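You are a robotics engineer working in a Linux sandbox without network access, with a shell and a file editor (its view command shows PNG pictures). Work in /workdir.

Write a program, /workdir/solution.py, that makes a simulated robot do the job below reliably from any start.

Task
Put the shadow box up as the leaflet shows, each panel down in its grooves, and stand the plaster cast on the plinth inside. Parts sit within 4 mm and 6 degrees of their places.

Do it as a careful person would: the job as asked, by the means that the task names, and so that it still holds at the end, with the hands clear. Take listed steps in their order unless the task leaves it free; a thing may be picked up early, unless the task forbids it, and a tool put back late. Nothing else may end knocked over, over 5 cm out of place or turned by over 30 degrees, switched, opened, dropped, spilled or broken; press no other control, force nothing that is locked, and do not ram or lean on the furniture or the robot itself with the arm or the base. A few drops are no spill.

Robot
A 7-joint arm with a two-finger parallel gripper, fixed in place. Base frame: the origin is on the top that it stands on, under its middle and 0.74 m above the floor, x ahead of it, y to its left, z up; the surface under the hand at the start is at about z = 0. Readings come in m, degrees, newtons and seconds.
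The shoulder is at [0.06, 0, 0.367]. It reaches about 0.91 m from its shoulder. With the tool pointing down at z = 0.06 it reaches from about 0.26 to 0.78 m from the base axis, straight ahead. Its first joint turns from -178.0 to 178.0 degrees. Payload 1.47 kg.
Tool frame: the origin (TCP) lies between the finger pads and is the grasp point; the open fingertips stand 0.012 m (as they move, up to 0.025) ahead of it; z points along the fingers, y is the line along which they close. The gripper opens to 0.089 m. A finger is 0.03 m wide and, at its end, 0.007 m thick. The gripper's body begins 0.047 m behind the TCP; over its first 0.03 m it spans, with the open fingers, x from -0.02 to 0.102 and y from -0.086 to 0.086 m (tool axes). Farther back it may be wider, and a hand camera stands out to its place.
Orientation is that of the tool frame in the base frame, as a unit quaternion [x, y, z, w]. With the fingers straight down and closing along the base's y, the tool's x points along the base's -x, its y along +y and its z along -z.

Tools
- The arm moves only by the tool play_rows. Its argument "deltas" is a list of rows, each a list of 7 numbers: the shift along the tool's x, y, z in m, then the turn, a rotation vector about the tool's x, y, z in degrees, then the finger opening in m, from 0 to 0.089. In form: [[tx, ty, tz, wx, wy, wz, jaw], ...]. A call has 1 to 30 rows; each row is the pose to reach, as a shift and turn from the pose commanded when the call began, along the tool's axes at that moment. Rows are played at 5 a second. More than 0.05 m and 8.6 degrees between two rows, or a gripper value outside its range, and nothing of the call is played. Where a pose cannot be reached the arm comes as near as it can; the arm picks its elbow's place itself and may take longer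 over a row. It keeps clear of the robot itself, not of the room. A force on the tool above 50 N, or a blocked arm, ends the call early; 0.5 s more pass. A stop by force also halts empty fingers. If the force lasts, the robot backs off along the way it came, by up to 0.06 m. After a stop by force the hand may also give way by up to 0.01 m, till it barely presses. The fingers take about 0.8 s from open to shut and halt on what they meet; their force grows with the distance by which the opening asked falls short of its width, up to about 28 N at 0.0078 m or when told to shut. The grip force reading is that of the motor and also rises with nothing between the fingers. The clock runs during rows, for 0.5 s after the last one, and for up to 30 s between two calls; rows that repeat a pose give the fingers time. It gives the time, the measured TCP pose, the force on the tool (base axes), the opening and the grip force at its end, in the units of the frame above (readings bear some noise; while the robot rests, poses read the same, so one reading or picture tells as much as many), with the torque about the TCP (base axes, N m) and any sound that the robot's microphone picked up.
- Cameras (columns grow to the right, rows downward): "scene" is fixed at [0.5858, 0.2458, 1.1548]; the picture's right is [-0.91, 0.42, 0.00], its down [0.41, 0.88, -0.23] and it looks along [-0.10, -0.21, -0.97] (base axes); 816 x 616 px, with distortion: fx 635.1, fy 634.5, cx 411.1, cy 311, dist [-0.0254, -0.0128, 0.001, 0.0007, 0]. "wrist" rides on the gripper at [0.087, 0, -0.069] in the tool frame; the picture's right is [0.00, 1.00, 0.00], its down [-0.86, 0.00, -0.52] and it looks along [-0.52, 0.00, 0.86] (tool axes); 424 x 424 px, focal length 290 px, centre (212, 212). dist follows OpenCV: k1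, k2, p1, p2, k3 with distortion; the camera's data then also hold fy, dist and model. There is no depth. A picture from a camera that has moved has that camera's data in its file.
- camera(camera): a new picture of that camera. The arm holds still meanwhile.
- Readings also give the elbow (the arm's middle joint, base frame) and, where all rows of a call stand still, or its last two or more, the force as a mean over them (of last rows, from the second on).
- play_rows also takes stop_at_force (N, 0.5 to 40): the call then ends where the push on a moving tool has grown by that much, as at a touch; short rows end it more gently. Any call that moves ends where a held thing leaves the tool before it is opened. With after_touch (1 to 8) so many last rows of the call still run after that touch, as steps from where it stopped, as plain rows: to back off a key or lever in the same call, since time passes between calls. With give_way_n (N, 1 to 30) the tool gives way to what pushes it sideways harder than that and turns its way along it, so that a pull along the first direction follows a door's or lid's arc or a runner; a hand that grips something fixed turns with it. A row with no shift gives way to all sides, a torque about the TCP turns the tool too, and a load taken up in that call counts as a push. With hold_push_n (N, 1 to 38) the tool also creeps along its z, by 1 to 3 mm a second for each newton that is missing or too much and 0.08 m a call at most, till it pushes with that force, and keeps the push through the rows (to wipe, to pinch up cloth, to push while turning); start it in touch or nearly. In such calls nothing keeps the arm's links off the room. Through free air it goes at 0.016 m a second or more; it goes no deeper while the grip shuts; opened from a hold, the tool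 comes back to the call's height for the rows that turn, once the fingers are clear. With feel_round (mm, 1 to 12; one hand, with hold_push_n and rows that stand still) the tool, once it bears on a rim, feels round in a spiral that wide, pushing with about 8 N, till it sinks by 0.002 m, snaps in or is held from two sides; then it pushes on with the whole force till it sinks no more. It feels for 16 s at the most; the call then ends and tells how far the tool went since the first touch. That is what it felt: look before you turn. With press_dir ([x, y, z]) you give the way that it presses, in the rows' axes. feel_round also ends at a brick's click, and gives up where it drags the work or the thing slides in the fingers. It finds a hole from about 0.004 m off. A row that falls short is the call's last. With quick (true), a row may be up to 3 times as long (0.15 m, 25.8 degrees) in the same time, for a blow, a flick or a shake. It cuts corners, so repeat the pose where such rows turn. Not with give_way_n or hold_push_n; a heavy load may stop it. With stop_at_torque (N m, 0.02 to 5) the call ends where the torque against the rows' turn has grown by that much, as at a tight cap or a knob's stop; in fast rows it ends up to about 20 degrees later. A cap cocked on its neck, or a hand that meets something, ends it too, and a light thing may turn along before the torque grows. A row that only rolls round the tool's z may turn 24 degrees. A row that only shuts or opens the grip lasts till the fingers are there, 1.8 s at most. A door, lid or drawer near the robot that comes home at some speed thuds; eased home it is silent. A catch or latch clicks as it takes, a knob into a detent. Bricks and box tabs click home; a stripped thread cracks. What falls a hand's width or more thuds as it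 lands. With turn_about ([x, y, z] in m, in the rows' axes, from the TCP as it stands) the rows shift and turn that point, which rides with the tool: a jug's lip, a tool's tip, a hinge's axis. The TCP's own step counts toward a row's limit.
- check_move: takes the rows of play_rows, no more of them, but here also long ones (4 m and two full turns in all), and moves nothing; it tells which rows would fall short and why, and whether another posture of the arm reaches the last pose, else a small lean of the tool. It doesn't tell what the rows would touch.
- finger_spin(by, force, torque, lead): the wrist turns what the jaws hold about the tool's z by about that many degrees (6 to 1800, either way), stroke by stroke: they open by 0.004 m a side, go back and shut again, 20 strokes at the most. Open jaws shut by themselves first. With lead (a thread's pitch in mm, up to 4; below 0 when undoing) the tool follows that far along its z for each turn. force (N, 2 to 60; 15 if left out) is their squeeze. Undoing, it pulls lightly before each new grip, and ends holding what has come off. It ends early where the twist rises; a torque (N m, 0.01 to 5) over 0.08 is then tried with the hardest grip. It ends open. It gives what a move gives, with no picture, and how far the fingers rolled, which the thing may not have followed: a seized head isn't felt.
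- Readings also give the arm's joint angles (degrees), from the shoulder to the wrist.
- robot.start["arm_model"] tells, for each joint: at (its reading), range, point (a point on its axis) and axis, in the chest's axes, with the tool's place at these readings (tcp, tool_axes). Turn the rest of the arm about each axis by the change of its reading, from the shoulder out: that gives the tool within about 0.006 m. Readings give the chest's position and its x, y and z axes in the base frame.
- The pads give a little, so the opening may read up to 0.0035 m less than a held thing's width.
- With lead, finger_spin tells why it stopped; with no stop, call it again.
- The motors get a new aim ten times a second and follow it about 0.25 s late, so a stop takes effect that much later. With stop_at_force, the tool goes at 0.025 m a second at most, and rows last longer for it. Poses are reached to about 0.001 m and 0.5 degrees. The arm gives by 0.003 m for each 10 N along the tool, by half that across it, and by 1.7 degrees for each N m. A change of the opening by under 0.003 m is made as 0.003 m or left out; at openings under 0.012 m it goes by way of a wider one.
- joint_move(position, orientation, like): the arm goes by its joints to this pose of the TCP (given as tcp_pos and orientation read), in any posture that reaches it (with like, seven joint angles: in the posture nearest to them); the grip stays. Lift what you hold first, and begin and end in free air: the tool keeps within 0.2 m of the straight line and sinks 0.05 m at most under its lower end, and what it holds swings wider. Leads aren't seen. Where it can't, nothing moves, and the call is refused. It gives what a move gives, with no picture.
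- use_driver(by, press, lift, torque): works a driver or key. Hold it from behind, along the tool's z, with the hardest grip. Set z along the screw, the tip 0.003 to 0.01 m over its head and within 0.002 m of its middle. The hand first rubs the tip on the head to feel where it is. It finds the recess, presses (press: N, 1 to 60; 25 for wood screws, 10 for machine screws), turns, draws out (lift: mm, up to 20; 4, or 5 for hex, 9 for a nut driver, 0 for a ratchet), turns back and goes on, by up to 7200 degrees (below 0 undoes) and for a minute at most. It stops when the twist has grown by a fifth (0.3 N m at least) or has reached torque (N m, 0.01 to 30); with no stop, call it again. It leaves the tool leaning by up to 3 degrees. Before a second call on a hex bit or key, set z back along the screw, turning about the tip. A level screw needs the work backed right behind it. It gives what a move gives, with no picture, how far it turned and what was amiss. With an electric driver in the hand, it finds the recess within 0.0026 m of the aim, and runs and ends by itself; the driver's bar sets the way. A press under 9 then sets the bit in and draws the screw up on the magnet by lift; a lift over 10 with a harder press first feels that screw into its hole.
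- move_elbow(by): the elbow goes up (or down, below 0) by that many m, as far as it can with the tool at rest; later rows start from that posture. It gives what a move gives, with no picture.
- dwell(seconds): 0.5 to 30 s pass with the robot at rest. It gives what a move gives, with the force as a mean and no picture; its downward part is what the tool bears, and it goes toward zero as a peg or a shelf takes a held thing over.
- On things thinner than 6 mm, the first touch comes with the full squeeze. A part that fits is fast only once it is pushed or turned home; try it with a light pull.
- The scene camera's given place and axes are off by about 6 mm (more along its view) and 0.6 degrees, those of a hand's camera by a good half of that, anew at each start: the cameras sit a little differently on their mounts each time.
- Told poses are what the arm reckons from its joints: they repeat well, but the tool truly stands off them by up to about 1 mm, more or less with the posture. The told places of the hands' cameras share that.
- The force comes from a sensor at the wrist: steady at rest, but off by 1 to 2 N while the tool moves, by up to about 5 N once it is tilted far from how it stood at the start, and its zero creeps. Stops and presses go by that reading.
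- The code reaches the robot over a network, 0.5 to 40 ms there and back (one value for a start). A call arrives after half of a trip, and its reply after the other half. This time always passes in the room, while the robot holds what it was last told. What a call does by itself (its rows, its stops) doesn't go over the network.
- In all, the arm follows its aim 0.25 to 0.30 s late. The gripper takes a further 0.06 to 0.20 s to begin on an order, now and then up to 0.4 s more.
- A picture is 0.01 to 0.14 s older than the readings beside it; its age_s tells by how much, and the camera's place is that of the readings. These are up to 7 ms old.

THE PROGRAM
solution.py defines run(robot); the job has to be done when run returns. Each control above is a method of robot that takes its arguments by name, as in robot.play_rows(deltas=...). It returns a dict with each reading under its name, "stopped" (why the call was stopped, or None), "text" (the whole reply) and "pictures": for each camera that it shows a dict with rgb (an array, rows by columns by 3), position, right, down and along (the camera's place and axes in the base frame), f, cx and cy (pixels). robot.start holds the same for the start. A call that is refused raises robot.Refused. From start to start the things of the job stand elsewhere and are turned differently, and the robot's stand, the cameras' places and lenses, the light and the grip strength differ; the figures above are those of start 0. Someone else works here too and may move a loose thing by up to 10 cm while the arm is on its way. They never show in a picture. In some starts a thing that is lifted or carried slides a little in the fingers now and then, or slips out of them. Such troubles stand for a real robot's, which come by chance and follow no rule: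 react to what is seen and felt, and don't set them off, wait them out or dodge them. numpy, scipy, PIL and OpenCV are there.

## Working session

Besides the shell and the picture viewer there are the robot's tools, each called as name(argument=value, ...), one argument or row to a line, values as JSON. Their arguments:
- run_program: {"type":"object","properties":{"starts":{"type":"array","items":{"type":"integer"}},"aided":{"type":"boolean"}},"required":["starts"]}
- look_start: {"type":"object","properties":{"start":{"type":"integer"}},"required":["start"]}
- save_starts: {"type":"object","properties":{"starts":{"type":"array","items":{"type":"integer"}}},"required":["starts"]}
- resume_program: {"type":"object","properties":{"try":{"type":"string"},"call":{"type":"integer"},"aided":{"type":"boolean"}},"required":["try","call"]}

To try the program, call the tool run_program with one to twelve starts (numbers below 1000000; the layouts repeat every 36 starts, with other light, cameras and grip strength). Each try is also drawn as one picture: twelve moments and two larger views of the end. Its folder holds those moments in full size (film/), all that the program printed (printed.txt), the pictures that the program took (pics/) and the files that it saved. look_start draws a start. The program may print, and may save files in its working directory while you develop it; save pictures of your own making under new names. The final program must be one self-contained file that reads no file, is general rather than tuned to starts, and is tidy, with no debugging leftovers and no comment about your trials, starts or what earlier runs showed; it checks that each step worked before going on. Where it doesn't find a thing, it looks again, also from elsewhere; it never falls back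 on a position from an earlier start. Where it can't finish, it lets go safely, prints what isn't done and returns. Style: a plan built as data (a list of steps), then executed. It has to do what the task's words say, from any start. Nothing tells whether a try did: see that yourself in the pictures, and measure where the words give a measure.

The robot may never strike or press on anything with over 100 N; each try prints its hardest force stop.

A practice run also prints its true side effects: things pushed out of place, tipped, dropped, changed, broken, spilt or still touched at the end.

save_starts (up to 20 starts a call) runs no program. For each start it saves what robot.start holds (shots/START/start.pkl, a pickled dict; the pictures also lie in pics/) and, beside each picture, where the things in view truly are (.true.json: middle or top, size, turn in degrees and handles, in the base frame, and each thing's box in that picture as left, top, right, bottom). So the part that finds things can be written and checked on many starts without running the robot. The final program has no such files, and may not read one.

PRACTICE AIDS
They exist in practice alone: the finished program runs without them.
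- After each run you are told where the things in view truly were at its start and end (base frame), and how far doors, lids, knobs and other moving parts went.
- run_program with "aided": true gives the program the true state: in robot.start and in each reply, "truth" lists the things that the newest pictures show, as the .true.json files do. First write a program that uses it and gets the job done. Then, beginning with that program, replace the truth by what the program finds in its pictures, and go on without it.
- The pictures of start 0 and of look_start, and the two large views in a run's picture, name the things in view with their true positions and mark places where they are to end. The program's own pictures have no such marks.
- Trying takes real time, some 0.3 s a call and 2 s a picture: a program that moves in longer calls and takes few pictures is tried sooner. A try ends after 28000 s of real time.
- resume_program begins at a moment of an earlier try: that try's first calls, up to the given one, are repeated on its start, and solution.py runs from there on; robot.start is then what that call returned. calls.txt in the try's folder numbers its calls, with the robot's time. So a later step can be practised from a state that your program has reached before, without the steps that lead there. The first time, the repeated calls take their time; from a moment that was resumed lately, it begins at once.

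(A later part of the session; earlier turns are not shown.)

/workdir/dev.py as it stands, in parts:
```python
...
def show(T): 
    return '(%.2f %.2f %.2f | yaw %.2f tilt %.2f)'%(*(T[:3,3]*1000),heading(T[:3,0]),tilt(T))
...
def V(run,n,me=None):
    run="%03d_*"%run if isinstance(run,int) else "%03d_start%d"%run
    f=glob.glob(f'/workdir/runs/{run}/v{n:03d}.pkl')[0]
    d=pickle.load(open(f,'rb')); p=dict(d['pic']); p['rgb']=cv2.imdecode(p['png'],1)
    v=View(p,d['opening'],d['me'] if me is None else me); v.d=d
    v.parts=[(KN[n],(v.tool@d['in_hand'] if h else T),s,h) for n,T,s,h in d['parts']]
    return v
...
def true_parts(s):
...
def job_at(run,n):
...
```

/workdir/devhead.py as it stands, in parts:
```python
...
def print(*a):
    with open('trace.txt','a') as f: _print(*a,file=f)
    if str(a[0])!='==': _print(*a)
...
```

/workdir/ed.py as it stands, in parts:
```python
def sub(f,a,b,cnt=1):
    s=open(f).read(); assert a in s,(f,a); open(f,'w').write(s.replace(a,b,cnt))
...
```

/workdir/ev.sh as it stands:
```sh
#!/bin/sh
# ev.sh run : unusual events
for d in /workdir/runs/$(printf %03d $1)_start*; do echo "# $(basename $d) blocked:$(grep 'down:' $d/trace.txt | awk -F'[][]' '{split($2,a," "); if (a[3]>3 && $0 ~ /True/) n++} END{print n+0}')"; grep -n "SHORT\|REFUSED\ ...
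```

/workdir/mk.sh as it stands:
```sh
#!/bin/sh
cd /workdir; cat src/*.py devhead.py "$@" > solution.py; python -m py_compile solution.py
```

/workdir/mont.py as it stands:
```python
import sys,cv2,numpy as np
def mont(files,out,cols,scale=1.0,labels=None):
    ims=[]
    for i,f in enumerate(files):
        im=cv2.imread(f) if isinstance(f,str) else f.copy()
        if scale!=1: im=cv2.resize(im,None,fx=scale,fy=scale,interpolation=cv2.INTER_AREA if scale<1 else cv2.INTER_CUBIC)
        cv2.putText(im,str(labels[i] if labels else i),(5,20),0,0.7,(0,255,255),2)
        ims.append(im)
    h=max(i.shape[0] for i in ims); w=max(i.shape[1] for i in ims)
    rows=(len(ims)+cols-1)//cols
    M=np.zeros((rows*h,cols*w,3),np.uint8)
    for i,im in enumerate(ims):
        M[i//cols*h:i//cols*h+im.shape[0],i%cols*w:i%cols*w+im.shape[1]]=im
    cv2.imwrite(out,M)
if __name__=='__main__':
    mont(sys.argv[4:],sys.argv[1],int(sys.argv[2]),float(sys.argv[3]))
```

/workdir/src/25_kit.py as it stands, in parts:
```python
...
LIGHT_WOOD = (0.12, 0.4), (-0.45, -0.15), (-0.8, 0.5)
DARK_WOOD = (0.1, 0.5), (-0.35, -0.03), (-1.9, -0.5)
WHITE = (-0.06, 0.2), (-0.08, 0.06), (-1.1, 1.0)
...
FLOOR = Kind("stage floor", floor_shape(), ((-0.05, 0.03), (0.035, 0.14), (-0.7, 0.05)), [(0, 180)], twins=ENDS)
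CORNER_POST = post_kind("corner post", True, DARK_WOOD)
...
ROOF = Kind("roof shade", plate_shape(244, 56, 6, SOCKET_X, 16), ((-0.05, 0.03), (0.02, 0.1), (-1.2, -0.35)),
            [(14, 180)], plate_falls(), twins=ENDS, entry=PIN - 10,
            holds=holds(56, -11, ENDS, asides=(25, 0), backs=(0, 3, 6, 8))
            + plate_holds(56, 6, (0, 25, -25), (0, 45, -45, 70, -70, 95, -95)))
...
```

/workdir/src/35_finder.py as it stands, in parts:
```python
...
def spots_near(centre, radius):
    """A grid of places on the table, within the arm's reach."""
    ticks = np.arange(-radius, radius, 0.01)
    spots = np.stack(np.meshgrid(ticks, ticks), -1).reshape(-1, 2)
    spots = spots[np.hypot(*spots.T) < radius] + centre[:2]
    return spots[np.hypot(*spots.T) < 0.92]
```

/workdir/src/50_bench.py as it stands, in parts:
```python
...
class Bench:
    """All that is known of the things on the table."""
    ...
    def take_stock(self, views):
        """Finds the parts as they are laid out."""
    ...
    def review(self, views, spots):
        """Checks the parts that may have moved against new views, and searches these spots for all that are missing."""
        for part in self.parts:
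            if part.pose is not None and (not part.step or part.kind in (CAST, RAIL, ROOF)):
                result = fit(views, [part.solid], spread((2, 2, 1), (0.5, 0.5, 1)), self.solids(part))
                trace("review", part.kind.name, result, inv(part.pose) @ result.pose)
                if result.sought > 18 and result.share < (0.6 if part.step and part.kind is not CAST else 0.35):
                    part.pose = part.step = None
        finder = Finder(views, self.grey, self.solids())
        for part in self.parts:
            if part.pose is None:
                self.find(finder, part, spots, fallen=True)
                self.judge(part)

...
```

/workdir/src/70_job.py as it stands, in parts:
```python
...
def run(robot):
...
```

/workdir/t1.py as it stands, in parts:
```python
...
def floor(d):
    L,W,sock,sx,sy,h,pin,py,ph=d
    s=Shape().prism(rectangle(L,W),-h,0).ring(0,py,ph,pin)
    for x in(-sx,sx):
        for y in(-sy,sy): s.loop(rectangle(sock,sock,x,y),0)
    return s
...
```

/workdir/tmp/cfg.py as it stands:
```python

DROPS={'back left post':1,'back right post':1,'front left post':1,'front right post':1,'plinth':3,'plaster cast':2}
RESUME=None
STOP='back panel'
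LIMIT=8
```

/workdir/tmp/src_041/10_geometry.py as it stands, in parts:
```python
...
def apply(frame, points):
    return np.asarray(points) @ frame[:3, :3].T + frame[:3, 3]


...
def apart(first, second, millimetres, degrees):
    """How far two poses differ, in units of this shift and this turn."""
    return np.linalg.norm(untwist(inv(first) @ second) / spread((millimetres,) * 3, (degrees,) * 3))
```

```bash
cd /workdir && cat ed.py; for f in t[0-9]*.py; do echo "## $f: $(head -c 300 $f | tr '\n' ' ')"; done; cat cfg.sh drops.py
```

```text
def sub(f,a,b,cnt=1):
    s=open(f).read(); assert a in s,(f,a); open(f,'w').write(s.replace(a,b,cnt))
def between(f,a,b,new):
    s=open(f).read(); i=s.index(a); j=s.index(b,i) if b else len(s); open(f,'w').write(s[:i]+new+s[j:])
G,S,K,W,F,A,B,J=['src/'+n+'.py' for n in ('10_geometry','20_shapes','25_kit','30_views','35_finder','40_arm','50_bench','70_job')]; P='src/60_planner.py'
## t1.py: import dev from dev import * def floor(d):     L,W,sock,sx,sy,h,pin,py,ph=d     s=Shape().prism(rectangle(L,W),-h,0).ring(0,py,ph,pin)     for x in(-sx,sx):         for y in(-sy,sy): s.loop(rectangle(sock,sock,x,y),0)     return s def post(d,corner):     w,g,gd,L,pr,ph=d; h=w/2; g=g/2     c=[(h,h),(
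## t10.py: import glob,re,sys,collections,numpy as np D=collections.defaultdict(list) for a in sys.argv[1:]:   for f in sorted(glob.glob('runs/%03d_start*/trace.txt'%int(a))):     L=open(f).read().split('\n'); step=None     for i,l in enumerate(L):         if l.startswith('=='): step=l.split()[-1]         m=re
## t11.py: from dev import * import sys run=(int(sys.argv[1]),int(sys.argv[2])); ns=list(map(int,sys.argv[3:])) ims=[] for n in ns:     v=V(run,n); ims.append(overlay(v,[(k.shape,T) for k,T,s,h in v.parts if k in KIT],scale=1.6)) while len(ims)%3: ims.append(np.zeros_like(ims[0])) cv2.imwrite('o.png',np.vstack
## t12.py: from dev import * import re,collections res=collections.defaultdict(list); bres=collections.defaultdict(list) KS={s.name:s.kind for s in PLAN} for d in sorted(glob.glob('runs/04[012]*_start*'))+sorted(glob.glob('runs/037*_start*')):     r=(int(d[5:8]),int(d.split('start')[1])); step=None     for l i
## t2.py: from dev import * from tr import start import time for s in (0,3,23):   K=Kinematics(start(s))   for p,y,l in (((.412,.066,.2),10,0),((.412,.066,.2),150,0),((.412,.066,.2),-170,0),((.412,.066,.2),-178,0),((.412,.066,.12),10,31),((.797,-.126,.155),-44,0),((.797,-.126,.155),-44,20),((.459,-.667,.155),
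## t3.py: from dev import * import time def err(kind,T,P):     c=apply(T,kind.middle); best=None     for k,Q,t in P:         if k is kind:             d=np.linalg.norm((c-apply(Q,k.middle))[:2])             if best is None or d<best[0]: best=(d,Q,t)     if best is None: return 'at %s'%(c*1000).round()     d,Q
## t4.py: from dev import * import time class R: pass from tr import start st=start(0); r=R(); r.start=st arm=Arm(r) for s in map(int,sys.argv[1:]):     P=true_parts(s); b=Bench(); b.parts=[]     for k,T,t in P:         if k is FLOOR: b.floor.pose=T         else:             if k is CAST and t>45: T=None     
## t5.py: from dev import * def make(x): return Shape().turned([(x[3], x[1]), (x[0], x[1])]).ring(0, 0, x[0], x[1]).ring(0, 0, x[3], x[1]).ring(0, 0, 0, x[2]) for r,ns in (((17,96),(30,31)),((16,42),(30,31)),((17,72),None),((17,46),None)):     if ns is None:         ln=open(glob.glob('runs/%03d_start%d/trace.
## t6.py: from dev import * x0=np.array([15.3,8,15,7,20,13.5,24,17,30,19.7,42,22.4,48,22.4,55,21.4,68,12,75,9.4,89,14.9,10.8,0.8]) def make(x):     profile=[(x[23],x[0]),(x[1],x[0]),*x[2:22].reshape(-1,2),(91,x[21])]     shape = Shape().turned([(z - 91, radius) for z, radius in profile])     return shape.ring
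## t7.py: from dev import * def make(L):   def f(x):     dl,th,H,b,ex,fl=x     w,n=rectangle(L+dl,th),rectangle(L+dl-2*ex,fl)     return Shape().prism(w,-H+b,-b).taper(w,-b,n,0).taper(w,-H+b,n,-H)   return f x0=np.array([0,4,149,4,3.5,2.6]) for kind,L,st in ((RED_PANEL,130,'red panel'),(WHITE_PANEL,130,'white
## t8.py: from dev import * import time rng=np.random.default_rng(1) cases=[((17,72),41),((17,72),45),((17,72),56),((16,42),40),((16,42),44),((16,42),48),((18,77),24),((18,81),19)] ims=[] for run,n in cases:     v=V(run,n); k,T=[(k,T) for k,T,s,h in v.parts if h][0]     mid=(k.skin.max(0)+k.skin.min(0))/2    
## t9.py: # replay measure() on stored views; error against truth from dev import * import dev,re,time def held_views(run,s):     t=open('/workdir/runs/%03d_start%d/trace.txt'%(run,s)).read()     return [int(m) for m in re.findall(r' v(\d+) slid:',t)] out=[] for a in sys.argv[1:]:   for d in sorted(glob.glob(
#!/bin/sh
# cfg.sh "DROPS dict" RESUME STOP LIMIT
cd /workdir; printf "\nDROPS=$1\nRESUME=${2:-None}\nSTOP='${3:-none}'\nLIMIT=${4:-5}\n" > tmp/cfg.py; ./mk.sh drops.py tmp/cfg.py

import time
_R=np.random.default_rng(int(time.time()))
_D=[0]; _S=[0]
def snap(job,tag):
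    pic=job.arm.robot.camera(camera='scene'); _S[0]+=1
    cv2.imwrite('s%02d_%s.png'%(_S[0],tag),np.asarray(pic['pictures']['scene']['rgb'])[...,::-1])
    pickle.dump(pic.get('truth'),open('s%02d.pkl'%_S[0],'wb'))
_seat=Job.seat
def _drop_seat(job,step):
    if DROPS.get(step.name,0)<=0: return _seat(job,step)
    DROPS[step.name]-=1; arm,p=job.arm,job.held; _TRIES[0]=0
    _,place=job.planner.goal(step,p,job.in_hand,job.grip.opening)
    tg=shift(z=step.kind.entry+0.038)@job.bench.floor.pose@place@inv(job.in_hand)
    if abs(arm.kinematics.posture(tg)[4])>120: return _seat(job,step)
    rows,last=[],arm.aim
    for target in job.planner.route(arm.line(tg),p,job.in_hand):
        st=untwist(inv(last)@target); c=int(max(np.linalg.norm(st[:3])/0.035,np.linalg.norm(st[3:])/(7.5*DEG)))+1
        rows+=[last@twist(st*s) for s in np.linspace(0,1,c+1)[1:]]; last=target
    n=int(_R.integers(0,len(rows))); k=max(0,n-15)
    if k: arm.follow(rows[:k])
    k=k if k==0 or not arm.state['stopped'] else None
    if k is None: return _seat(job,step)
    steps=[untwist(inv(arm.aim)@r) for r in rows[k:n+3]]; w=job.grip.hold.width+0.008
    arm.state=arm.robot.play_rows(deltas=[[*map(float,s[:3]),*np.degrees(s[3:]).tolist(),0.0 if i+k<n else w] for i,s in enumerate(steps)]); arm.aim=arm.tool
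    arm.set_jaw(w); arm.set_jaw(0); print('DROP',step.name,n,len(rows),arm.opening)
    job.check_hold(); _seat(job,step)
Job.seat=_drop_seat
_TRIES=[0]; _tackle=Job.tackle; _LAST=[None]
class Enough(Exception): pass
def _t(job,step):
    if step is not _LAST[0]: _TRIES[0]=0
    _LAST[0]=step; _TRIES[0]+=1
    if _TRIES[0]>LIMIT or step.name==STOP: raise Enough()
    _tackle(job,step)
Job.tackle=_t
_review=Bench.review
def _rv(b,views,spots):
    _review(b,views,spots); snap(_JOB[0],'review')
Bench.review=_rv
KN={k.name:k for k in (FLOOR,CORNER_POST,END_POST,PLINTH,CAST,BACK_PANEL,RED_PANEL,WHITE_PANEL,RAIL,ROOF,STAND,RACK,HOLDER,BLOCK,LEAFLET)}
def run(robot):
    job=Job(robot); b=job.bench
    if RESUME:
        d=pickle.load(open('/workdir/runs/%s/v%03d.pkl'%RESUME,'rb')); b.parts=[]; b.fixtures=[]; b.grey=d['grey']; b.boards=d['boards']; job.arm.mount_error[:]=d['me']
        for n,T,s,h in d['parts']:
            k=KN[n]
            if k is FLOOR: b.floor.pose=T
            elif k is LEAFLET: b.leaflet.pose=T
            elif k in KIT: b.parts.append(Thing(k,None if h else T))
            else: b.fixtures.append(Thing(k,T))
        for p in b.parts: b.judge(p)
        for k in set(KIT): b.parts+=[Thing(k) for _ in range(KIT.count(k)-sum(p.kind is k for p in b.parts))]
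        b.parts.sort(key=lambda p:KIT.index(p.kind)); job.arm.look()
        if job.arm.opening>0.002 and robot.start['gripper_force']>5 and any(h for *_,h in d['parts']):
            p=next(p for p in b.parts if p.pose is None); job.in_hand=d['in_hand']; job.arm.jaw=0; p.pose=job.origin=job.arm.tool@job.in_hand
            job.grip=Grip(p,min(p.kind.holds,key=lambda h:apart(inv(h.on_part),job.in_hand,10,10)),p.kind.gap)
            try: job.seat(b.undone()[0])
            except Trouble as e: print(e)
    else: job.survey()
    try: job.work()
    except (Enough,Trouble): print('enough at',_LAST[0].name)
    job.move(job.aloft(shift(z=0.04)@job.arm.aim))
```

```bash
cd /workdir && export OMP_NUM_THREADS=1 OPENBLAS_NUM_THREADS=1 && python - <<'EOF'
from ed import *
sub(K,"DARK_WOOD = (0.1, 0.5), (-0.35, -0.03), (-1.9, -0.5)","DARK_WOOD = (0.08, 0.5), (-0.3, -0.01), (-1.9, -0.15)")
sub(B,"""                    part.pose = part.step = None
        finder""","""                    part.pose = part.step = None
                elif result.sought > 80 and not part.step and apart(result.pose, part.pose, 4, 3) > 1:
                    part.pose, part.views = result.pose, []
        finder""")
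EOF
cat > t13.py <<'EOF'
# replay take_stock on stored runs, compare with truth
from dev import *
import dev
def stock(run):
    w=V(run,13); me=w.mount_error; vs=[V(run,n,me) for n in range(3,13)]
    b=Bench(); b.grey=w.d['grey']; b.floor.pose=[T for k,T,s,h in w.parts if k is FLOOR][0]
    b.take_stock(vs[4:]+vs[:4]); P=true_parts(run[1]); out=[]
    for p in b.parts:
        if p.pose is None: out.append(p.kind.name+' MISSING'); continue
        c=[(np.linalg.norm((p.middle-apply(Q,k.middle))[:2]),t) for k,Q,t in P if k is p.kind]
        if c and min(c)[0]>0.004 and min(c)[1]<20: out.append('%s %.1f'%(p.kind.name,min(c)[0]*1000))
    print(run,out,flush=True)
for a in sys.argv[1:]:
    for d in sorted(glob.glob('runs/%03d_start*'%int(a))): stock((int(a),int(d.split('start')[1])))
EOF
python - <<'EOF'
from dev import *
import dev
dev.trace=lambda *a: print(*a) if a[0] in('find',) else None
j,v=job_at((51,342),35); vs=[V((51,342),n) for n in (33,34,35)]
j.bench.review(vs,spots_near(np.array([.49,-.09]),0.3))
print([(p.kind.name,show(p.pose)) for p in j.bench.parts if p.kind in (CORNER_POST,ROOF) and p.pose is not None])
EOF
time python t13.py 47 48 50 51
```

```text
find corner post 1.631326373195168 [[-0.68 -0.03  0.73  0.54]
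 [ 0.73 -0.01  0.68 -0.04]
 [-0.01  1.    0.03  0.02]
 [ 0.    0.    0.    1.  ]]
[('corner post', '(498.73 -7.50 168.69 | yaw 158.71 tilt 0.02)'), ('roof shade', '(599.88 -66.10 20.42 | yaw -142.35 tilt 0.31)'), ('corner post', '(435.26 -136.89 12.92 | yaw -47.26 tilt 89.89)')]
(47, 312) []
(47, 318) []
(47, 322) []
(48, 324) []
(48, 325) []
(48, 326) []
(48, 327) []
(48, 328) []
(48, 329) []
Still running in the background as job /tmp/bash_jobs.1000/7dc33c8411ef (pid 3551).
```

```bash
cd /workdir && sleep 200; cat /tmp/bash_jobs.1000/7dc33c8411ef/stdout | tail -9; grep -h -A1 "find: \(back\|red\|white\) panel" runs/0[2-5]*/trace.txt | grep -v "v12 \|v9 \|^--" | cut -c1-110 | tail -70
```

```text
(48, 324) []
(48, 325) []
(48, 326) []
(48, 327) []
(48, 328) []
(48, 329) []
(50, 335) []
(50, 336) []
(50, 337) []
  t428 v59 find: back panel 1.3532 [169.98 288.5 144.41 16.47 4.99 38.97]
  t428 v59    fit: share 0.80 sup 212 [173.23 288.98 147.87 17.05 5.95 38.51]
  t473 v64 find: back panel 1.3906 [334.18 222.07 169.29 -11.01 -3.43 130.84]
  t473 v64    fit: share 0.78 sup 158 [333.79 218.51 163.3 -10.81 -6.22 130.67]
  t82 v17 find: red panel -0.2405 [ 337.37 -606.09 0.92 44.38 107.96 97.91]
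  t82 v17 find: back panel 0.1078 [ 253.59 -357.3 114.93 -107.1 32.16 130.9 ]
  t82 v17 find: end post 1.2761 [ 448.79 -593.12 85.41 37.97 53.92 96.64]
  t131 v22 find: red panel -0.1820 [ 276.08 -725.84 74.22 88.38 26.47 -86.72]
  t131 v22 find: back panel 0.0850 [ 234.97 -346.99 106.7 -115.68 31.2 126.87]
  t131 v22 find: end post 1.0528 [ 440.54 -593.4 103.15 41.99 52.42 102.3 ]
  t172 v26 find: red panel -0.0547 [ 143.11 -431.05 152.28 7.54 -12.2 155. ]
  t172 v26 find: back panel 0.1653 [ 54.68 -431. 106.67 -90.5 54.51 109.71]
  t172 v26 find: end post 1.1055 [ 447.45 -603.01 92.56 37.65 51.63 98.52]
  t357 v46 find: back panel 1.1022 [282.05 157.17 135.81 26.9 0.81 4.28]
  t357 v46    fit: share 0.83 sup 195 [284.53 156.63 137.73 28.58 1.04 3.93]
  t458 v54 find: back panel 0.4210 [ 3.5 -271. 95.97 -61.65 84.74 85.48]
  t458 v54    fit: share 0.48 sup 70 [ -2.04 -271.58 92.77 -64.62 88.15 83.7 ]
  t458 v54 find: white panel 0.9074 [ 296.47 -530.36 138.44 1.39 -38.47 -167.3 ]
  t458 v54    fit: share 0.62 sup 82 [ 302.86 -528.69 139.89 -0.24 -39.57 -166.94]
  t406 v51 find: white panel 1.8841 [360.37 82.92 158.34 -3.42 0.11 3.71]
  t406 v51    fit: share 0.89 sup 140 [359.67 82.52 158.37 -3.18 0.42 3.97]
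  t659 v71 find: back panel 1.4188 [ 321.56 -17.78 128.06 0.19 -44.28 -174.25]
  t659 v71    fit: share 0.92 sup 226 [ 323.47 -15.81 129.88 -0.2 -45.93 -173.97]
  t659 v71 find: white panel 1.0845 [506.51 -32.82 60.88 74.16 65.84 -62.58]
  t659 v71    fit: share 0.21 sup 137 [505.44 -30.01 60.55 75.04 64.88 -60.47]
  t811 v85 find: white panel 1.0843 [ 335.24 -113.11 155.6 5.85 0.57 14.05]
  t811 v85    fit: share 0.84 sup 86 [ 335.02 -111.01 156.51 3.6 0.2 14.45]
  t382 v52 find: white panel 1.3609 [ 333.82 -133.8 143.99 26.83 2.12 -4.65]
  t382 v52    fit: share 0.83 sup 130 [ 328.69 -136.27 140.67 28.7 -0.22 -2.05]
  t309 v43 find: back panel 1.1385 [317.63 157.56 158.8 0.27 1.69 -0.43]
  t309 v43    fit: share 0.55 sup 186 [318.81 155.36 158.72 1.5 1.42 0.03]
  t315 v44 find: back panel 0.9562 [335.59 254.61 155.97 2.42 -2.69 179.8 ]
  t315 v44    fit: share 0.48 sup 162 [334.76 253. 155.87 2.17 -5.39 179.89]
```

```bash
cd /workdir && sleep 240; cat /tmp/bash_jobs.1000/7dc33c8411ef/stdout | tail -6; ./mk.sh
```

```text
(50, 336) []
(50, 337) []
(50, 338) []
(51, 339) []
(51, 340) []
(51, 341) []
```

run_program(
  starts=[343,344,345,346,347,348],
)

```text
start 343: the program ran to its end; ended at 517 s after 304 calls; force stops 0; side effects: none; picture: runs/052_start343/film.png
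truly, at the start (base frame, m): stage floor middle [0.36, -0.109, 0.014], turned -3.0 degrees; corner post middle [0.496, -0.549, 0.099], turned 87.0 degrees; corner post middle [0.366, -0.542, 0.099], turned 87.0 degrees; end post middle [0.431, -0.546, 0.099], turned 87.0 degrees; end post middle [0.302, -0.539, 0.099], turned 87.0 degrees; back panel middle [0.325, 0.266, 0.083], turned 178.0 degrees; side panel middle [0.322, 0.176, 0.083], turned 178.0 degrees; side panel middle [0.319, 0.086, 0.083], turned 178.0 degrees; tie rail middle [0.362, -0.497, 0.011], turned -177.0 degrees; tie rail middle [0.367, -0.43, 0.011], turned -9.0 degrees; roof shade middle [0.386, -0.349, 0.017], turned 177.0 degrees; turning plinth middle [0.488, 0.298, 0.017], turned -73.0 degrees; plaster cast middle [0.453, 0.133, 0.052], turned 132.0 degrees; leaflet middle [0.079, -0.366, 0.133], turned 86.0 degrees; parts board middle [0.382, -0.439, 0.011], turned 87.0 degrees
truly, at the end (base frame, m): stage floor middle [0.36, -0.109, 0.014], turned -3.0 degrees; corner post middle [0.475, -0.043, 0.096], turned -93.0 degrees; corner post middle [0.255, -0.031, 0.096], turned -2.0 degrees; end post middle [0.247, -0.174, 0.096], turned 176.0 degrees; end post middle [0.466, -0.187, 0.096], turned 176.0 degrees; side panel middle [0.251, -0.103, 0.093], turned 87.0 degrees; side panel middle [0.471, -0.115, 0.093], turned -93.0 degrees; tie rail middle [0.471, -0.114, 0.173], turned -93.0 degrees; tie rail middle [0.251, -0.102, 0.173], turned -93.0 degrees; roof shade middle [0.364, -0.053, 0.181], turned -3.0 degrees; turning plinth middle [0.36, -0.121, 0.029], turned 27.0 degrees; plaster cast middle [0.36, -0.121, 0.08], turned -126.0 degrees; parts board middle [0.362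, 0.177, 0.014], turned 88.0 degrees

start 344: the program ran to its end; ended at 502 s after 296 calls; force stops 0; side effects: none; picture: runs/052_start344/film.png
truly, at the start (base frame, m): stage floor middle [0.369, -0.201, 0.014], turned -176.0 degrees; corner post middle [0.484, -0.624, 0.099], turned 88.0 degrees; corner post middle [0.354, -0.62, 0.099], turned 88.0 degrees; end post middle [0.419, -0.622, 0.099], turned 88.0 degrees; end post middle [0.289, -0.618, 0.099], turned 88.0 degrees; back panel middle [0.315, 0.158, 0.083], turned 180.0 degrees; side panel middle [0.315, 0.068, 0.083], turned 180.0 degrees; side panel middle [0.315, -0.022, 0.083], turned 180.0 degrees; tie rail middle [0.372, -0.517, 0.011], turned 161.0 degrees; tie rail middle [0.2, -0.566, 0.01], turned 65.0 degrees; roof shade middle [0.369, -0.426, 0.017], turned 178.0 degrees; turning plinth middle [0.52, 0.019, 0.016], turned 53.0 degrees; plaster cast middle [0.478, 0.154, 0.052], turned 28.0 degrees; parts board middle [0.355, 0.07, 0.014], turned 90.0 degrees
truly, at the end (base frame, m): stage floor middle [0.369, -0.201, 0.014], turned -176.0 degrees; corner post middle [0.264, -0.28, 0.096], turned 93.0 degrees; corner post middle [0.484, -0.266, 0.096], turned -176.0 degrees; end post middle [0.255, -0.136, 0.096], turned 4.0 degrees; end post middle [0.475, -0.123, 0.096], turned 4.0 degrees; side panel middle [0.479, -0.195, 0.093], turned 94.0 degrees; side panel middle [0.26, -0.209, 0.093], turned 94.0 degrees; tie rail middle [0.479, -0.195, 0.173], turned -86.0 degrees; tie rail middle [0.259, -0.208, 0.173], turned -87.0 degrees; roof shade middle [0.373, -0.258, 0.181], turned -177.0 degrees; turning plinth middle [0.368, -0.19, 0.029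], turned -109.0 degrees; plaster cast middle [0.368, -0.19, 0.08], turned -118.0 degrees; parts board middle [0.366, -0.516, 0.011], turned 88.0 degrees; leaflet middle [0.008, -0.412, 0.133], turned 86.0 degrees

start 345: the program ran to its end; ended at 483 s after 294 calls; force stops 0; side effects: none; picture: runs/052_start345/film.png
truly, at the start (base frame, m): stage floor middle [0.416, 0.112, 0.014], turned -54.0 degrees; corner post middle [0.797, -0.117, 0.099], turned 137.0 degrees; corner post middle [0.709, -0.213, 0.099], turned 137.0 degrees; end post middle [0.753, -0.165, 0.099], turned 137.0 degrees; end post middle [0.665, -0.261, 0.099], turned 137.0 degrees; back panel middle [0.098, 0.36, 0.083], turned -134.0 degrees; side panel middle [0.163, 0.297, 0.083], turned -134.0 degrees; side panel middle [0.227, 0.234, 0.083], turned -134.0 degrees; tie rail middle [0.731, -0.101, 0.011], turned -129.0 degrees; tie rail middle [0.606, -0.167, 0.011], turned -132.0 degrees; roof shade middle [0.573, -0.074, 0.017], turned -133.0 degrees; turning plinth middle [0.335, 0.366, 0.017], turned 115.0 degrees; plaster cast middle [0.223, 0.422, 0.052], turned 47.0 degrees; parts board middle [0.189, 0.327, 0.014], turned 136.0 degrees
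truly, at the end (base frame, m): stage floor middle [0.416, 0.112, 0.014], turned -54.0 degrees; corner post middle [0.539, 0.066, 0.096], turned -144.0 degrees; corner post middle [0.409, 0.243, 0.096], turned -54.0 degrees; end post middle [0.423, -0.019, 0.096], turned 126.0 degrees; end post middle [0.292, 0.158, 0.096], turned 127.0 degrees; back panel middle [0.474, 0.154, 0.093], turned 126.0 degrees; side panel middle [0.351, 0.201, 0.093], turned -144.0 degrees; side panel middle [0.481, 0.024, 0.093], turned -144.0 degrees; tie rail middle [0.351, 0.201, 0.173], turned -144.0 degrees; tie rail middle [0.481, 0.024, 0.173], turned -144.0 degrees; roof shade middle [0.461, 0.146, 0.181], turned -53.0 degrees; turning plinth middle [0.406, 0.105, 0.029], turned 1.0 degrees; plaster cast middle [0.406, 0.105, 0.08], turned 8.0 degrees

start 346: the program ran to its end; ended at 517 s after 310 calls; force stops 0; side effects: none; picture: runs/052_start346/film.png
truly, at the start (base frame, m): stage floor middle [0.361, -0.119, 0.014], turned 173.0 degrees; corner post middle [0.454, -0.537, 0.099], turned 89.0 degrees; corner post middle [0.324, -0.534, 0.099], turned 89.0 degrees; end post middle [0.389, -0.536, 0.099], turned 89.0 degrees; end post middle [0.259, -0.533, 0.099], turned 89.0 degrees; back panel middle [0.315, 0.258, 0.083], turned 180.0 degrees; side panel middle [0.315, 0.168, 0.083], turned 180.0 degrees; side panel middle [0.315, 0.078, 0.083], turned 180.0 degrees; tie rail middle [0.356, -0.473, 0.011], turned 179.0 degrees; tie rail middle [0.265, -0.419, 0.011], turned 177.0 degrees; roof shade middle [0.338, -0.34, 0.017], turned 179.0 degrees; turning plinth middle [0.522, 0.139, 0.015], turned 36.0 degrees; plaster cast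 middle [0.504, 0.238, 0.052], turned -116.0 degrees; parts board middle [0.336, -0.43, 0.011], turned 89.0 degrees; leaflet middle [0.015, -0.387, 0.133], turned 95.0 degrees
truly, at the end (base frame, m): stage floor middle [0.361, -0.119, 0.014], turned 173.0 degrees; corner post middle [0.462, -0.203, 0.096], turned 173.0 degrees; corner post middle [0.243, -0.177, 0.096], turned 82.0 degrees; end post middle [0.479, -0.06, 0.096], turned -6.0 degrees; end post middle [0.26, -0.034, 0.096], turned -7.0 degrees; back panel middle [0.353, -0.19, 0.093], turned -7.0 degrees; side panel middle [0.47, -0.131, 0.093], turned 83.0 degrees; side panel middle [0.252, -0.105, 0.093], turned 83.0 degrees; tie rail middle [0.252, -0.105, 0.173], turned 83.0 degrees; tie rail middle [0.471, -0.131, 0.173], turned 83.0 degrees; roof shade middle [0.355, -0.175, 0.181], turned 173.0 degrees; turning plinth middle [0.363, -0.107, 0.029], turned -107.0 degrees; plaster cast middle [0.362, -0.106, 0.08], turned -3.0 degrees; parts board middle [0.336, -0.43, 0.011], turned 89.0 degrees

start 347: the program ran to its end; ended at 607 s after 360 calls; force stops 0; side effects: none; picture: runs/052_start347/film.png
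truly, at the start (base frame, m): stage floor middle [0.393, -0.247, 0.014], turned 9.0 degrees; corner post middle [0.475, -0.634, 0.099], turned 90.0 degrees; corner post middle [0.345, -0.634, 0.099], turned 90.0 degrees; end post middle [0.41, -0.634, 0.099], turned 90.0 degrees; end post middle [0.28, -0.634, 0.099], turned 90.0 degrees; back panel middle [0.315, 0.158, 0.083], turned 180.0 degrees; side panel middle [0.315, 0.068, 0.083], turned 180.0 degrees; side panel middle [0.315, -0.022, 0.083], turned 180.0 degrees; tie rail middle [0.365, -0.56, 0.011], turned -163.0 degrees; tie rail middle [0.185, -0.586, 0.01], turned 115.0 degrees; roof shade middle [0.355, -0.44, 0.017], turned 180.0 degrees; turning plinth middle [0.523, -0.045, 0.015], turned -58.0 degrees; plaster cast middle [0.468, 0.075, 0.052], turned 31.0 degrees; parts board middle [0.355, 0.07, 0.014], turned 90.0 degrees
truly, at the end (base frame, m): stage floor middle [0.393, -0.247, 0.014], turned 9.0 degrees; corner post middle [0.49, -0.158, 0.096], turned -80.0 degrees; corner post middle [0.273, -0.194, 0.096], turned 10.0 degrees; end post middle [0.514, -0.3, 0.096], turned -172.0 degrees; end post middle [0.297, -0.336, 0.096], turned -171.0 degrees; back panel middle [0.382, -0.176, 0.093], turned -170.0 degrees; side panel middle [0.285, -0.266, 0.093], turned -80.0 degrees; side panel middle [0.503, -0.229, 0.093], turned -81.0 degrees; tie rail middle [0.286, -0.264, 0.173], turned -81.0 degrees; tie rail middle [0.503, -0.228, 0.173], turned 99.0 degrees; roof shade middle [0.385, -0.192, 0.181], turned 10.0 degrees; turning plinth middle [0.395, -0.259, 0.029], turned -69.0 degrees; plaster cast middle [0.396, -0.259, 0.08], turned 40.0 degrees; parts board middle [0.355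, 0.07, 0.014], turned 90.0 degrees
plinth: the plinth slipped out of the fingers
right tie rail: the tie rail slipped out of the fingers
roof shade: the roof shade slipped out of the fingers

start 348: the program ran to its end; ended at 564 s after 333 calls; force stops 0; side effects: none; picture: runs/052_start348/film.png
truly, at the start (base frame, m): stage floor middle [0.279, -0.132, 0.014], turned 158.0 degrees; corner post middle [0.422, -0.566, 0.099], turned 93.0 degrees; corner post middle [0.292, -0.573, 0.099], turned 93.0 degrees; end post middle [0.357, -0.569, 0.099], turned 93.0 degrees; end post middle [0.227, -0.576, 0.099], turned 93.0 degrees; back panel middle [0.284, 0.248, 0.083], turned -177.0 degrees; side panel middle [0.289, 0.158, 0.083], turned -177.0 degrees; side panel middle [0.294, 0.068, 0.083], turned -177.0 degrees; tie rail middle [0.335, -0.519, 0.011], turned 0.0 degrees; tie rail middle [0.362, -0.438, 0.011], turned -1.0 degrees; roof shade middle [0.292, -0.378, 0.017], turned -177.0 degrees; turning plinth middle [0.427, 0.077, 0.017], turned 11.0 degrees; plaster cast middle [0.303, 0.122, 0.052], turned 6.0 degrees; leaflet middle [-0.065, -0.415, 0.133], turned 90.0 degrees; parts board middle [0.297, -0.468, 0.011], turned 93.0 degrees
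truly, at the end (base frame, m): stage floor middle [0.279, -0.132, 0.014], turned 158.0 degrees; corner post middle [0.355, -0.24, 0.096], turned 158.0 degrees; corner post middle [0.151, -0.157, 0.096], turned 66.0 degrees; end post middle [0.408, -0.106, 0.096], turned -22.0 degrees; end post middle [0.204, -0.024, 0.096], turned -22.0 degrees; side panel middle [0.381, -0.173, 0.093], turned 68.0 degrees; side panel middle [0.177, -0.091, 0.093], turned 68.0 degrees; tie rail middle [0.382, -0.174, 0.173], turned -112.0 degrees; tie rail middle [0.178, -0.091, 0.173], turned -112.0 degrees; roof shade middle [0.26, -0.183, 0.181], turned 158.0 degrees; turning plinth middle [0.284, -0.121, 0.029], turned 63.0 degrees; plaster cast middle [0.284, -0.121, 0.08], turned -166.0 degrees; parts board middle [0.297, -0.468, 0.011], turned 93.0 degrees
```

```bash
cd /workdir && ./ev.sh 52; ls runs/052_start347 | grep -v "^v0"; cat runs/052_start347/printed.txt; ls runs/052_start347/film
```

```text
# 052_start343 blocked:2
71:  t169 v23 WIDER: share 0.48 sup 176 [-0.04 -0.89 0. -0. -0.01 0.01]
# 052_start344 blocked:0
# 052_start345 blocked:1
# 052_start346 blocked:1
# 052_start347 blocked:1
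98:  t247 v31 LOST: time_s: 247.2; tcp_pos: [0.429, -0.2038, 0.2207]; orientation: [-0.353
99:plinth: the plinth slipped out of the fingers
210:  t491 v63 LOST: time_s: 490.9; tcp_pos: [0.2275, -0.5362, 0.1006]; orientation: [0.83
211:right tie rail: the tie rail slipped out of the fingers
241:  t557 v74 LOST: time_s: 557.0; tcp_pos: [0.3302, -0.4394, 0.0612]; orientation: [-0.0
242:roof shade: the roof shade slipped out of the fingers
# 052_start348 blocked:3
171:  t421 v50 unwind: [ 11.7 -46.5   1.3 151.    3.   75.2   8.3] [ -71.29  -29.3    21.9
180:  t450 v52 unwind: [ -66.8  -31.4   17.2  154.3 -169.7  -56.4 -125.6] [-61.98  25.15  
204:  t507 v60 unwind: [-51.9  16.5  -2.5 105.5   0.5  58.2 -53.4] [ -9.99 -32.6  -21.24 1
213:  t527 v62 unwind: [ -4.7 -35.3 -23.8 152.7 164.8 -61.  -85.1] [-55.38   1.3   -0.04 1
calls.txt
film
film.png
log.pkl
pics
printed.txt
solution.py
trace.txt
plinth: the plinth slipped out of the fingers
right tie rail: the tie rail slipped out of the fingers
roof shade: the roof shade slipped out of the fingers
00_0s.png
01_24s.png
02_80s.png
03_102s.png
04_129s.png
05_168s.png
06_198s.png
07_253s.png
08_316s.png
09_393s.png
10_489s.png
11_607s.png
```

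run_program(
  starts=[349,350,351,352,353,354],
)

```text
start 349: the program ran to its end; ended at 514 s after 306 calls; force stops 0; side effects: none; picture: runs/053_start349/film.png
truly, at the start (base frame, m): stage floor middle [0.318, -0.227, 0.014], turned 91.0 degrees; corner post middle [0.447, -0.661, 0.099], turned 85.0 degrees; corner post middle [0.317, -0.651, 0.099], turned 85.0 degrees; end post middle [0.382, -0.656, 0.099], turned 85.0 degrees; end post middle [0.253, -0.645, 0.099], turned 85.0 degrees; back panel middle [0.315, 0.158, 0.083], turned 180.0 degrees; side panel middle [0.315, 0.068, 0.083], turned 180.0 degrees; side panel middle [0.315, -0.022, 0.083], turned 180.0 degrees; tie rail middle [0.496, -0.425, 0.011], turned 87.0 degrees; tie rail middle [0.414, -0.545, 0.011], turned 166.0 degrees; roof shade middle [0.343, -0.458, 0.017], turned 175.0 degrees; turning plinth middle [0.478, -0.019, 0.017], turned 112.0 degrees; plaster cast middle [0.508, 0.076, 0.052], turned 104.0 degrees; parts board middle [0.336, -0.548, 0.011], turned 85.0 degrees; parts board middle [0.355, 0.07, 0.014], turned 90.0 degrees
truly, at the end (base frame, m): stage floor middle [0.318, -0.227, 0.014], turned 91.0 degrees; corner post middle [0.243, -0.119, 0.096], turned 1.0 degrees; corner post middle [0.248, -0.339, 0.096], turned 91.0 degrees; end post middle [0.387, -0.116, 0.096], turned -89.0 degrees; end post middle [0.392, -0.336, 0.096], turned -88.0 degrees; back panel middle [0.246, -0.23, 0.093], turned 91.0 degrees; side panel middle [0.32, -0.337, 0.093], turned 1.0 degrees; tie rail middle [0.316, -0.117, 0.173], turned 1.0 degrees; tie rail middle [0.32, -0.338, 0.173], turned -179.0 degrees; roof shade middle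 [0.261, -0.228, 0.181], turned 91.0 degrees; turning plinth middle [0.329, -0.227, 0.029], turned 85.0 degrees; plaster cast middle [0.33, -0.227, 0.08], turned 76.0 degrees; leaflet middle [0.02, -0.435, 0.133], turned 87.0 degrees; parts board middle [0.355, 0.07, 0.014], turned 90.0 degrees
white panel: the white panel isn't where it was

start 350: the program ran to its end; ended at 545 s after 326 calls; force stops 0; side effects: none; picture: runs/053_start350/film.png
truly, at the start (base frame, m): stage floor middle [0.352, -0.241, 0.014], turned 94.0 degrees; corner post middle [0.476, -0.65, 0.099], turned 85.0 degrees; corner post middle [0.346, -0.639, 0.099], turned 85.0 degrees; end post middle [0.411, -0.644, 0.099], turned 85.0 degrees; end post middle [0.281, -0.633, 0.099], turned 85.0 degrees; back panel middle [0.326, 0.155, 0.083], turned -177.0 degrees; side panel middle [0.331, 0.065, 0.083], turned -177.0 degrees; side panel middle [0.336, -0.025, 0.083], turned -177.0 degrees; tie rail middle [0.249, -0.565, 0.011], turned -16.0 degrees; tie rail middle [0.341, -0.513, 0.011], turned -4.0 degrees; roof shade middle [0.373, -0.446, 0.017], turned 175.0 degrees; turning plinth middle [0.464, 0.022, 0.017], turned 5.0 degrees; plaster cast middle [0.304, 0.276, 0.023], turned -174.0 degrees; leaflet middle [0.002, -0.404, 0.133], turned 94.0 degrees; parts board middle [0.365, -0.536, 0.011], turned 85.0 degrees
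truly, at the end (base frame, m): stage floor middle [0.353, -0.242, 0.014], turned 94.0 degrees; corner post middle [0.272, -0.138, 0.096], turned 3.0 degrees; corner post middle [0.29, -0.357, 0.096], turned 93.0 degrees; end post middle [0.416, -0.126, 0.096], turned -85.0 degrees; end post middle [0.433, -0.346, 0.096], turned -85.0 degrees; side panel middle [0.362, -0.352, 0.093], turned 4.0 degrees; side panel middle [0.345, -0.132, 0.093], turned 5.0 degrees; tie rail middle [0.344, -0.133, 0.173], turned 5.0 degrees; tie rail middle [0.362, -0.352, 0.173], turned 4.0 degrees; roof shade middle [0.298, -0.247, 0.181], turned 94.0 degrees; turning plinth middle [0.365, -0.241, 0.029], turned 74.0 degrees; plaster cast middle [0.366, -0.241, 0.08], turned -71.0 degrees; leaflet middle [0.002, -0.404, 0.133], turned 94.0 degrees; parts board middle [0.365, -0.536, 0.011], turned 85.0 degrees
plinth: the plinth slipped out of the fingers

start 351: the program ran to its end; ended at 648 s after 395 calls; force stops 0; side effects: none; picture: runs/053_start351/film.png
truly, at the start (base frame, m): stage floor middle [0.393, -0.178, 0.014], turned 90.0 degrees; corner post middle [0.463, -0.618, 0.099], turned 81.0 degrees; corner post middle [0.335, -0.597, 0.099], turned 81.0 degrees; end post middle [0.399, -0.607, 0.099], turned 81.0 degrees; end post middle [0.27, -0.587, 0.099], turned 81.0 degrees; back panel middle [0.324, 0.228, 0.083], turned 177.0 degrees; side panel middle [0.319, 0.138, 0.083], turned 177.0 degrees; side panel middle [0.315, 0.048, 0.083], turned 177.0 degrees; tie rail middle [0.323, -0.532, 0.011], turned -175.0 degrees; tie rail middle [0.383, -0.485, 0.011], turned 171.0 degrees; roof shade middle [0.376, -0.407, 0.017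], turned 171.0 degrees; turning plinth middle [0.522, 0.081, 0.015], turned -105.0 degrees; plaster cast middle [0.507, 0.002, 0.052], turned 108.0 degrees; parts board middle [0.359, 0.138, 0.014], turned 87.0 degrees
truly, at the end (base frame, m): stage floor middle [0.393, -0.178, 0.014], turned 90.0 degrees; corner post middle [0.321, -0.068, 0.096], turned -1.0 degrees; corner post middle [0.32, -0.288, 0.096], turned 89.0 degrees; end post middle [0.464, -0.288, 0.096], turned -90.0 degrees; end post middle [0.465, -0.068, 0.096], turned -90.0 degrees; back panel middle [0.32, -0.178, 0.093], turned 90.0 degrees; side panel middle [0.393, -0.288, 0.093], turned 180.0 degrees; tie rail middle [0.392, -0.288, 0.173], turned 0.0 degrees; tie rail middle [0.393, -0.068, 0.173], turned 0.0 degrees; roof shade middle [0.336, -0.177, 0.181], turned 90.0 degrees; turning plinth middle [0.405, -0.178, 0.029], turned 80.0 degrees; plaster cast middle [0.404, -0.178, 0.08], turned -162.0 degrees; parts board middle [0.359, 0.138, 0.014], turned 87.0 degrees
back right post: the corner post slipped out of the fingers
front left post: the end post slipped out of the fingers
roof shade: the roof shade slipped out of the fingers

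start 352: the program ran to its end; ended at 477 s after 290 calls; force stops 0; side effects: none; picture: runs/053_start352/film.png
truly, at the start (base frame, m): stage floor middle [0.361, -0.256, 0.014], turned -91.0 degrees; corner post middle [0.466, -0.653, 0.099], turned 90.0 degrees; corner post middle [0.336, -0.654, 0.099], turned 90.0 degrees; end post middle [0.401, -0.654, 0.099], turned 90.0 degrees; end post middle [0.271, -0.655, 0.099], turned 90.0 degrees; back panel middle [0.338, 0.133, 0.083], turned 178.0 degrees; side panel middle [0.335, 0.043, 0.083], turned 178.0 degrees; side panel middle [0.333, -0.047, 0.083], turned 178.0 degrees; tie rail middle [0.365, -0.592, 0.011], turned -180.0 degrees; tie rail middle [0.365, -0.536, 0.011], turned -180.0 degrees; roof shade middle [0.344, -0.46, 0.017], turned -180.0 degrees; turning plinth middle [0.519, -0.012, 0.017], turned -130.0 degrees; plaster cast middle [0.5, 0.144, 0.052], turned 135.0 degrees; leaflet middle [-0.014, -0.397, 0.133], turned 76.0 degrees; parts board middle [0.345, -0.55, 0.011], turned 90.0 degrees
truly, at the end (base frame, m): stage floor middle [0.361, -0.256, 0.014], turned -91.0 degrees; corner post middle [0.431, -0.367, 0.096], turned 179.0 degrees; corner post middle [0.434, -0.147, 0.096], turned -91.0 degrees; end post middle [0.287, -0.365, 0.096], turned 89.0 degrees; end post middle [0.29, -0.145, 0.096], turned 89.0 degrees; back panel middle [0.432, -0.258, 0.093], turned -91.0 degrees; side panel middle [0.363, -0.147, 0.093], turned 179.0 degrees; tie rail middle [0.36, -0.366, 0.173], turned 179.0 degrees; tie rail middle [0.362, -0.147, 0.173], turned 179.0 degrees; roof shade middle [0.417, -0.258, 0.181], turned -91.0 degrees; turning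 plinth middle [0.349, -0.256, 0.029], turned 154.0 degrees; plaster cast middle [0.349, -0.256, 0.08], turned 59.0 degrees; parts board middle [0.345, -0.55, 0.011], turned 90.0 degrees

start 353: the program ran to its end; ended at 529 s after 319 calls; force stops 0; side effects: none; picture: runs/053_start353/film.png
truly, at the start (base frame, m): stage floor middle [0.393, -0.236, 0.014], turned -8.0 degrees; corner post middle [0.469, -0.627, 0.099], turned 90.0 degrees; corner post middle [0.339, -0.628, 0.099], turned 90.0 degrees; end post middle [0.404, -0.628, 0.099], turned 90.0 degrees; end post middle [0.274, -0.629, 0.099], turned 90.0 degrees; back panel middle [0.315, 0.158, 0.083], turned 180.0 degrees; side panel middle [0.315, 0.068, 0.083], turned 180.0 degrees; side panel middle [0.315, -0.022, 0.083], turned 180.0 degrees; tie rail middle [0.518, -0.519, 0.005], turned 90.0 degrees; tie rail middle [0.368, -0.51, 0.011], turned -180.0 degrees; roof shade middle [0.348, -0.434, 0.017], turned -180.0 degrees; turning plinth middle [0.434, -0.046, 0.017], turned 130.0 degrees; plaster cast middle [0.501, 0.147, 0.052], turned -138.0 degrees; parts board middle [0.355, 0.07, 0.014], turned 90.0 degrees
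truly, at the end (base frame, m): stage floor middle [0.393, -0.236, 0.014], turned -8.0 degrees; corner post middle [0.512, -0.181, 0.096], turned -99.0 degrees; corner post middle [0.294, -0.149, 0.096], turned -9.0 degrees; end post middle [0.491, -0.323, 0.096], turned 172.0 degrees; end post middle [0.273, -0.292, 0.096], turned 172.0 degrees; side panel middle [0.283, -0.22, 0.093], turned -98.0 degrees; side panel middle [0.501, -0.252, 0.093], turned -98.0 degrees; tie rail middle [0.502, -0.251, 0.173], turned 82.0 degrees; tie rail middle [0.284, -0.22, 0.173], turned -98.0 degrees; roof shade middle [0.401, -0.182, 0.181], turned -8.0 degrees; turning plinth middle [0.391, -0.248, 0.029], turned 137.0 degrees; plaster cast middle [0.391, -0.249, 0.08], turned -147.0 degrees; parts board middle [0.355, 0.07, 0.014], turned 90.0 degrees
back left post: the corner post slipped out of the fingers

start 354: the program ran to its end; ended at 691 s after 447 calls; force stops 0; side effects: none; picture: runs/053_start354/film.png
truly, at the start (base frame, m): stage floor middle [0.329, 0.128, 0.014], turned -131.0 degrees; corner post middle [0.72, -0.088, 0.099], turned 132.0 degrees; corner post middle [0.623, -0.175, 0.099], turned 132.0 degrees; end post middle [0.671, -0.132, 0.099], turned 132.0 degrees; end post middle [0.574, -0.218, 0.099], turned 132.0 degrees; back panel middle [0.041, 0.406, 0.083], turned -136.0 degrees; side panel middle [0.104, 0.342, 0.083], turned -136.0 degrees; side panel middle [0.167, 0.277, 0.083], turned -136.0 degrees; tie rail middle [0.526, -0.256, 0.011], turned 145.0 degrees; tie rail middle [0.627, -0.026, 0.011], turned -160.0 degrees; roof shade middle [0.501, -0.023, 0.017], turned -138.0 degrees; turning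 plinth middle [0.293, 0.417, 0.017], turned -144.0 degrees; plaster cast middle [0.175, 0.451, 0.052], turned 131.0 degrees; parts board middle [0.561, -0.09, 0.011], turned 132.0 degrees; leaflet middle [0.318, -0.271, 0.133], turned 134.0 degrees
truly, at the end (base frame, m): stage floor middle [0.329, 0.128, 0.014], turned -131.0 degrees; corner post middle [0.456, 0.165, 0.096], turned -131.0 degrees; corner post middle [0.312, -0.001, 0.096], turned 139.0 degrees; end post middle [0.347, 0.259, 0.096], turned 50.0 degrees; end post middle [0.203, 0.093, 0.096], turned 49.0 degrees; back panel middle [0.384, 0.082, 0.093], turned -131.0 degrees; side panel middle [0.401, 0.212, 0.093], turned 139.0 degrees; side panel middle [0.258, 0.046, 0.093], turned 139.0 degrees; tie rail middle [0.258, 0.046, 0.173], turned -41.0 degrees; tie rail middle [0.402, 0.212, 0.173], turned 139.0 degrees; roof shade middle [0.373, 0.092, 0.181], turned -131.0 degrees; turning plinth middle [0.321, 0.137, 0.029], turned -157.0 degrees; plaster cast middle [0.321, 0.137, 0.08], turned 61.0 degrees; parts board middle [0.561, -0.09, 0.011], turned 132.0 degrees; leaflet middle [0.318, -0.271, 0.133], turned 134.0 degrees
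plinth: the plinth doesn't go into its place
```

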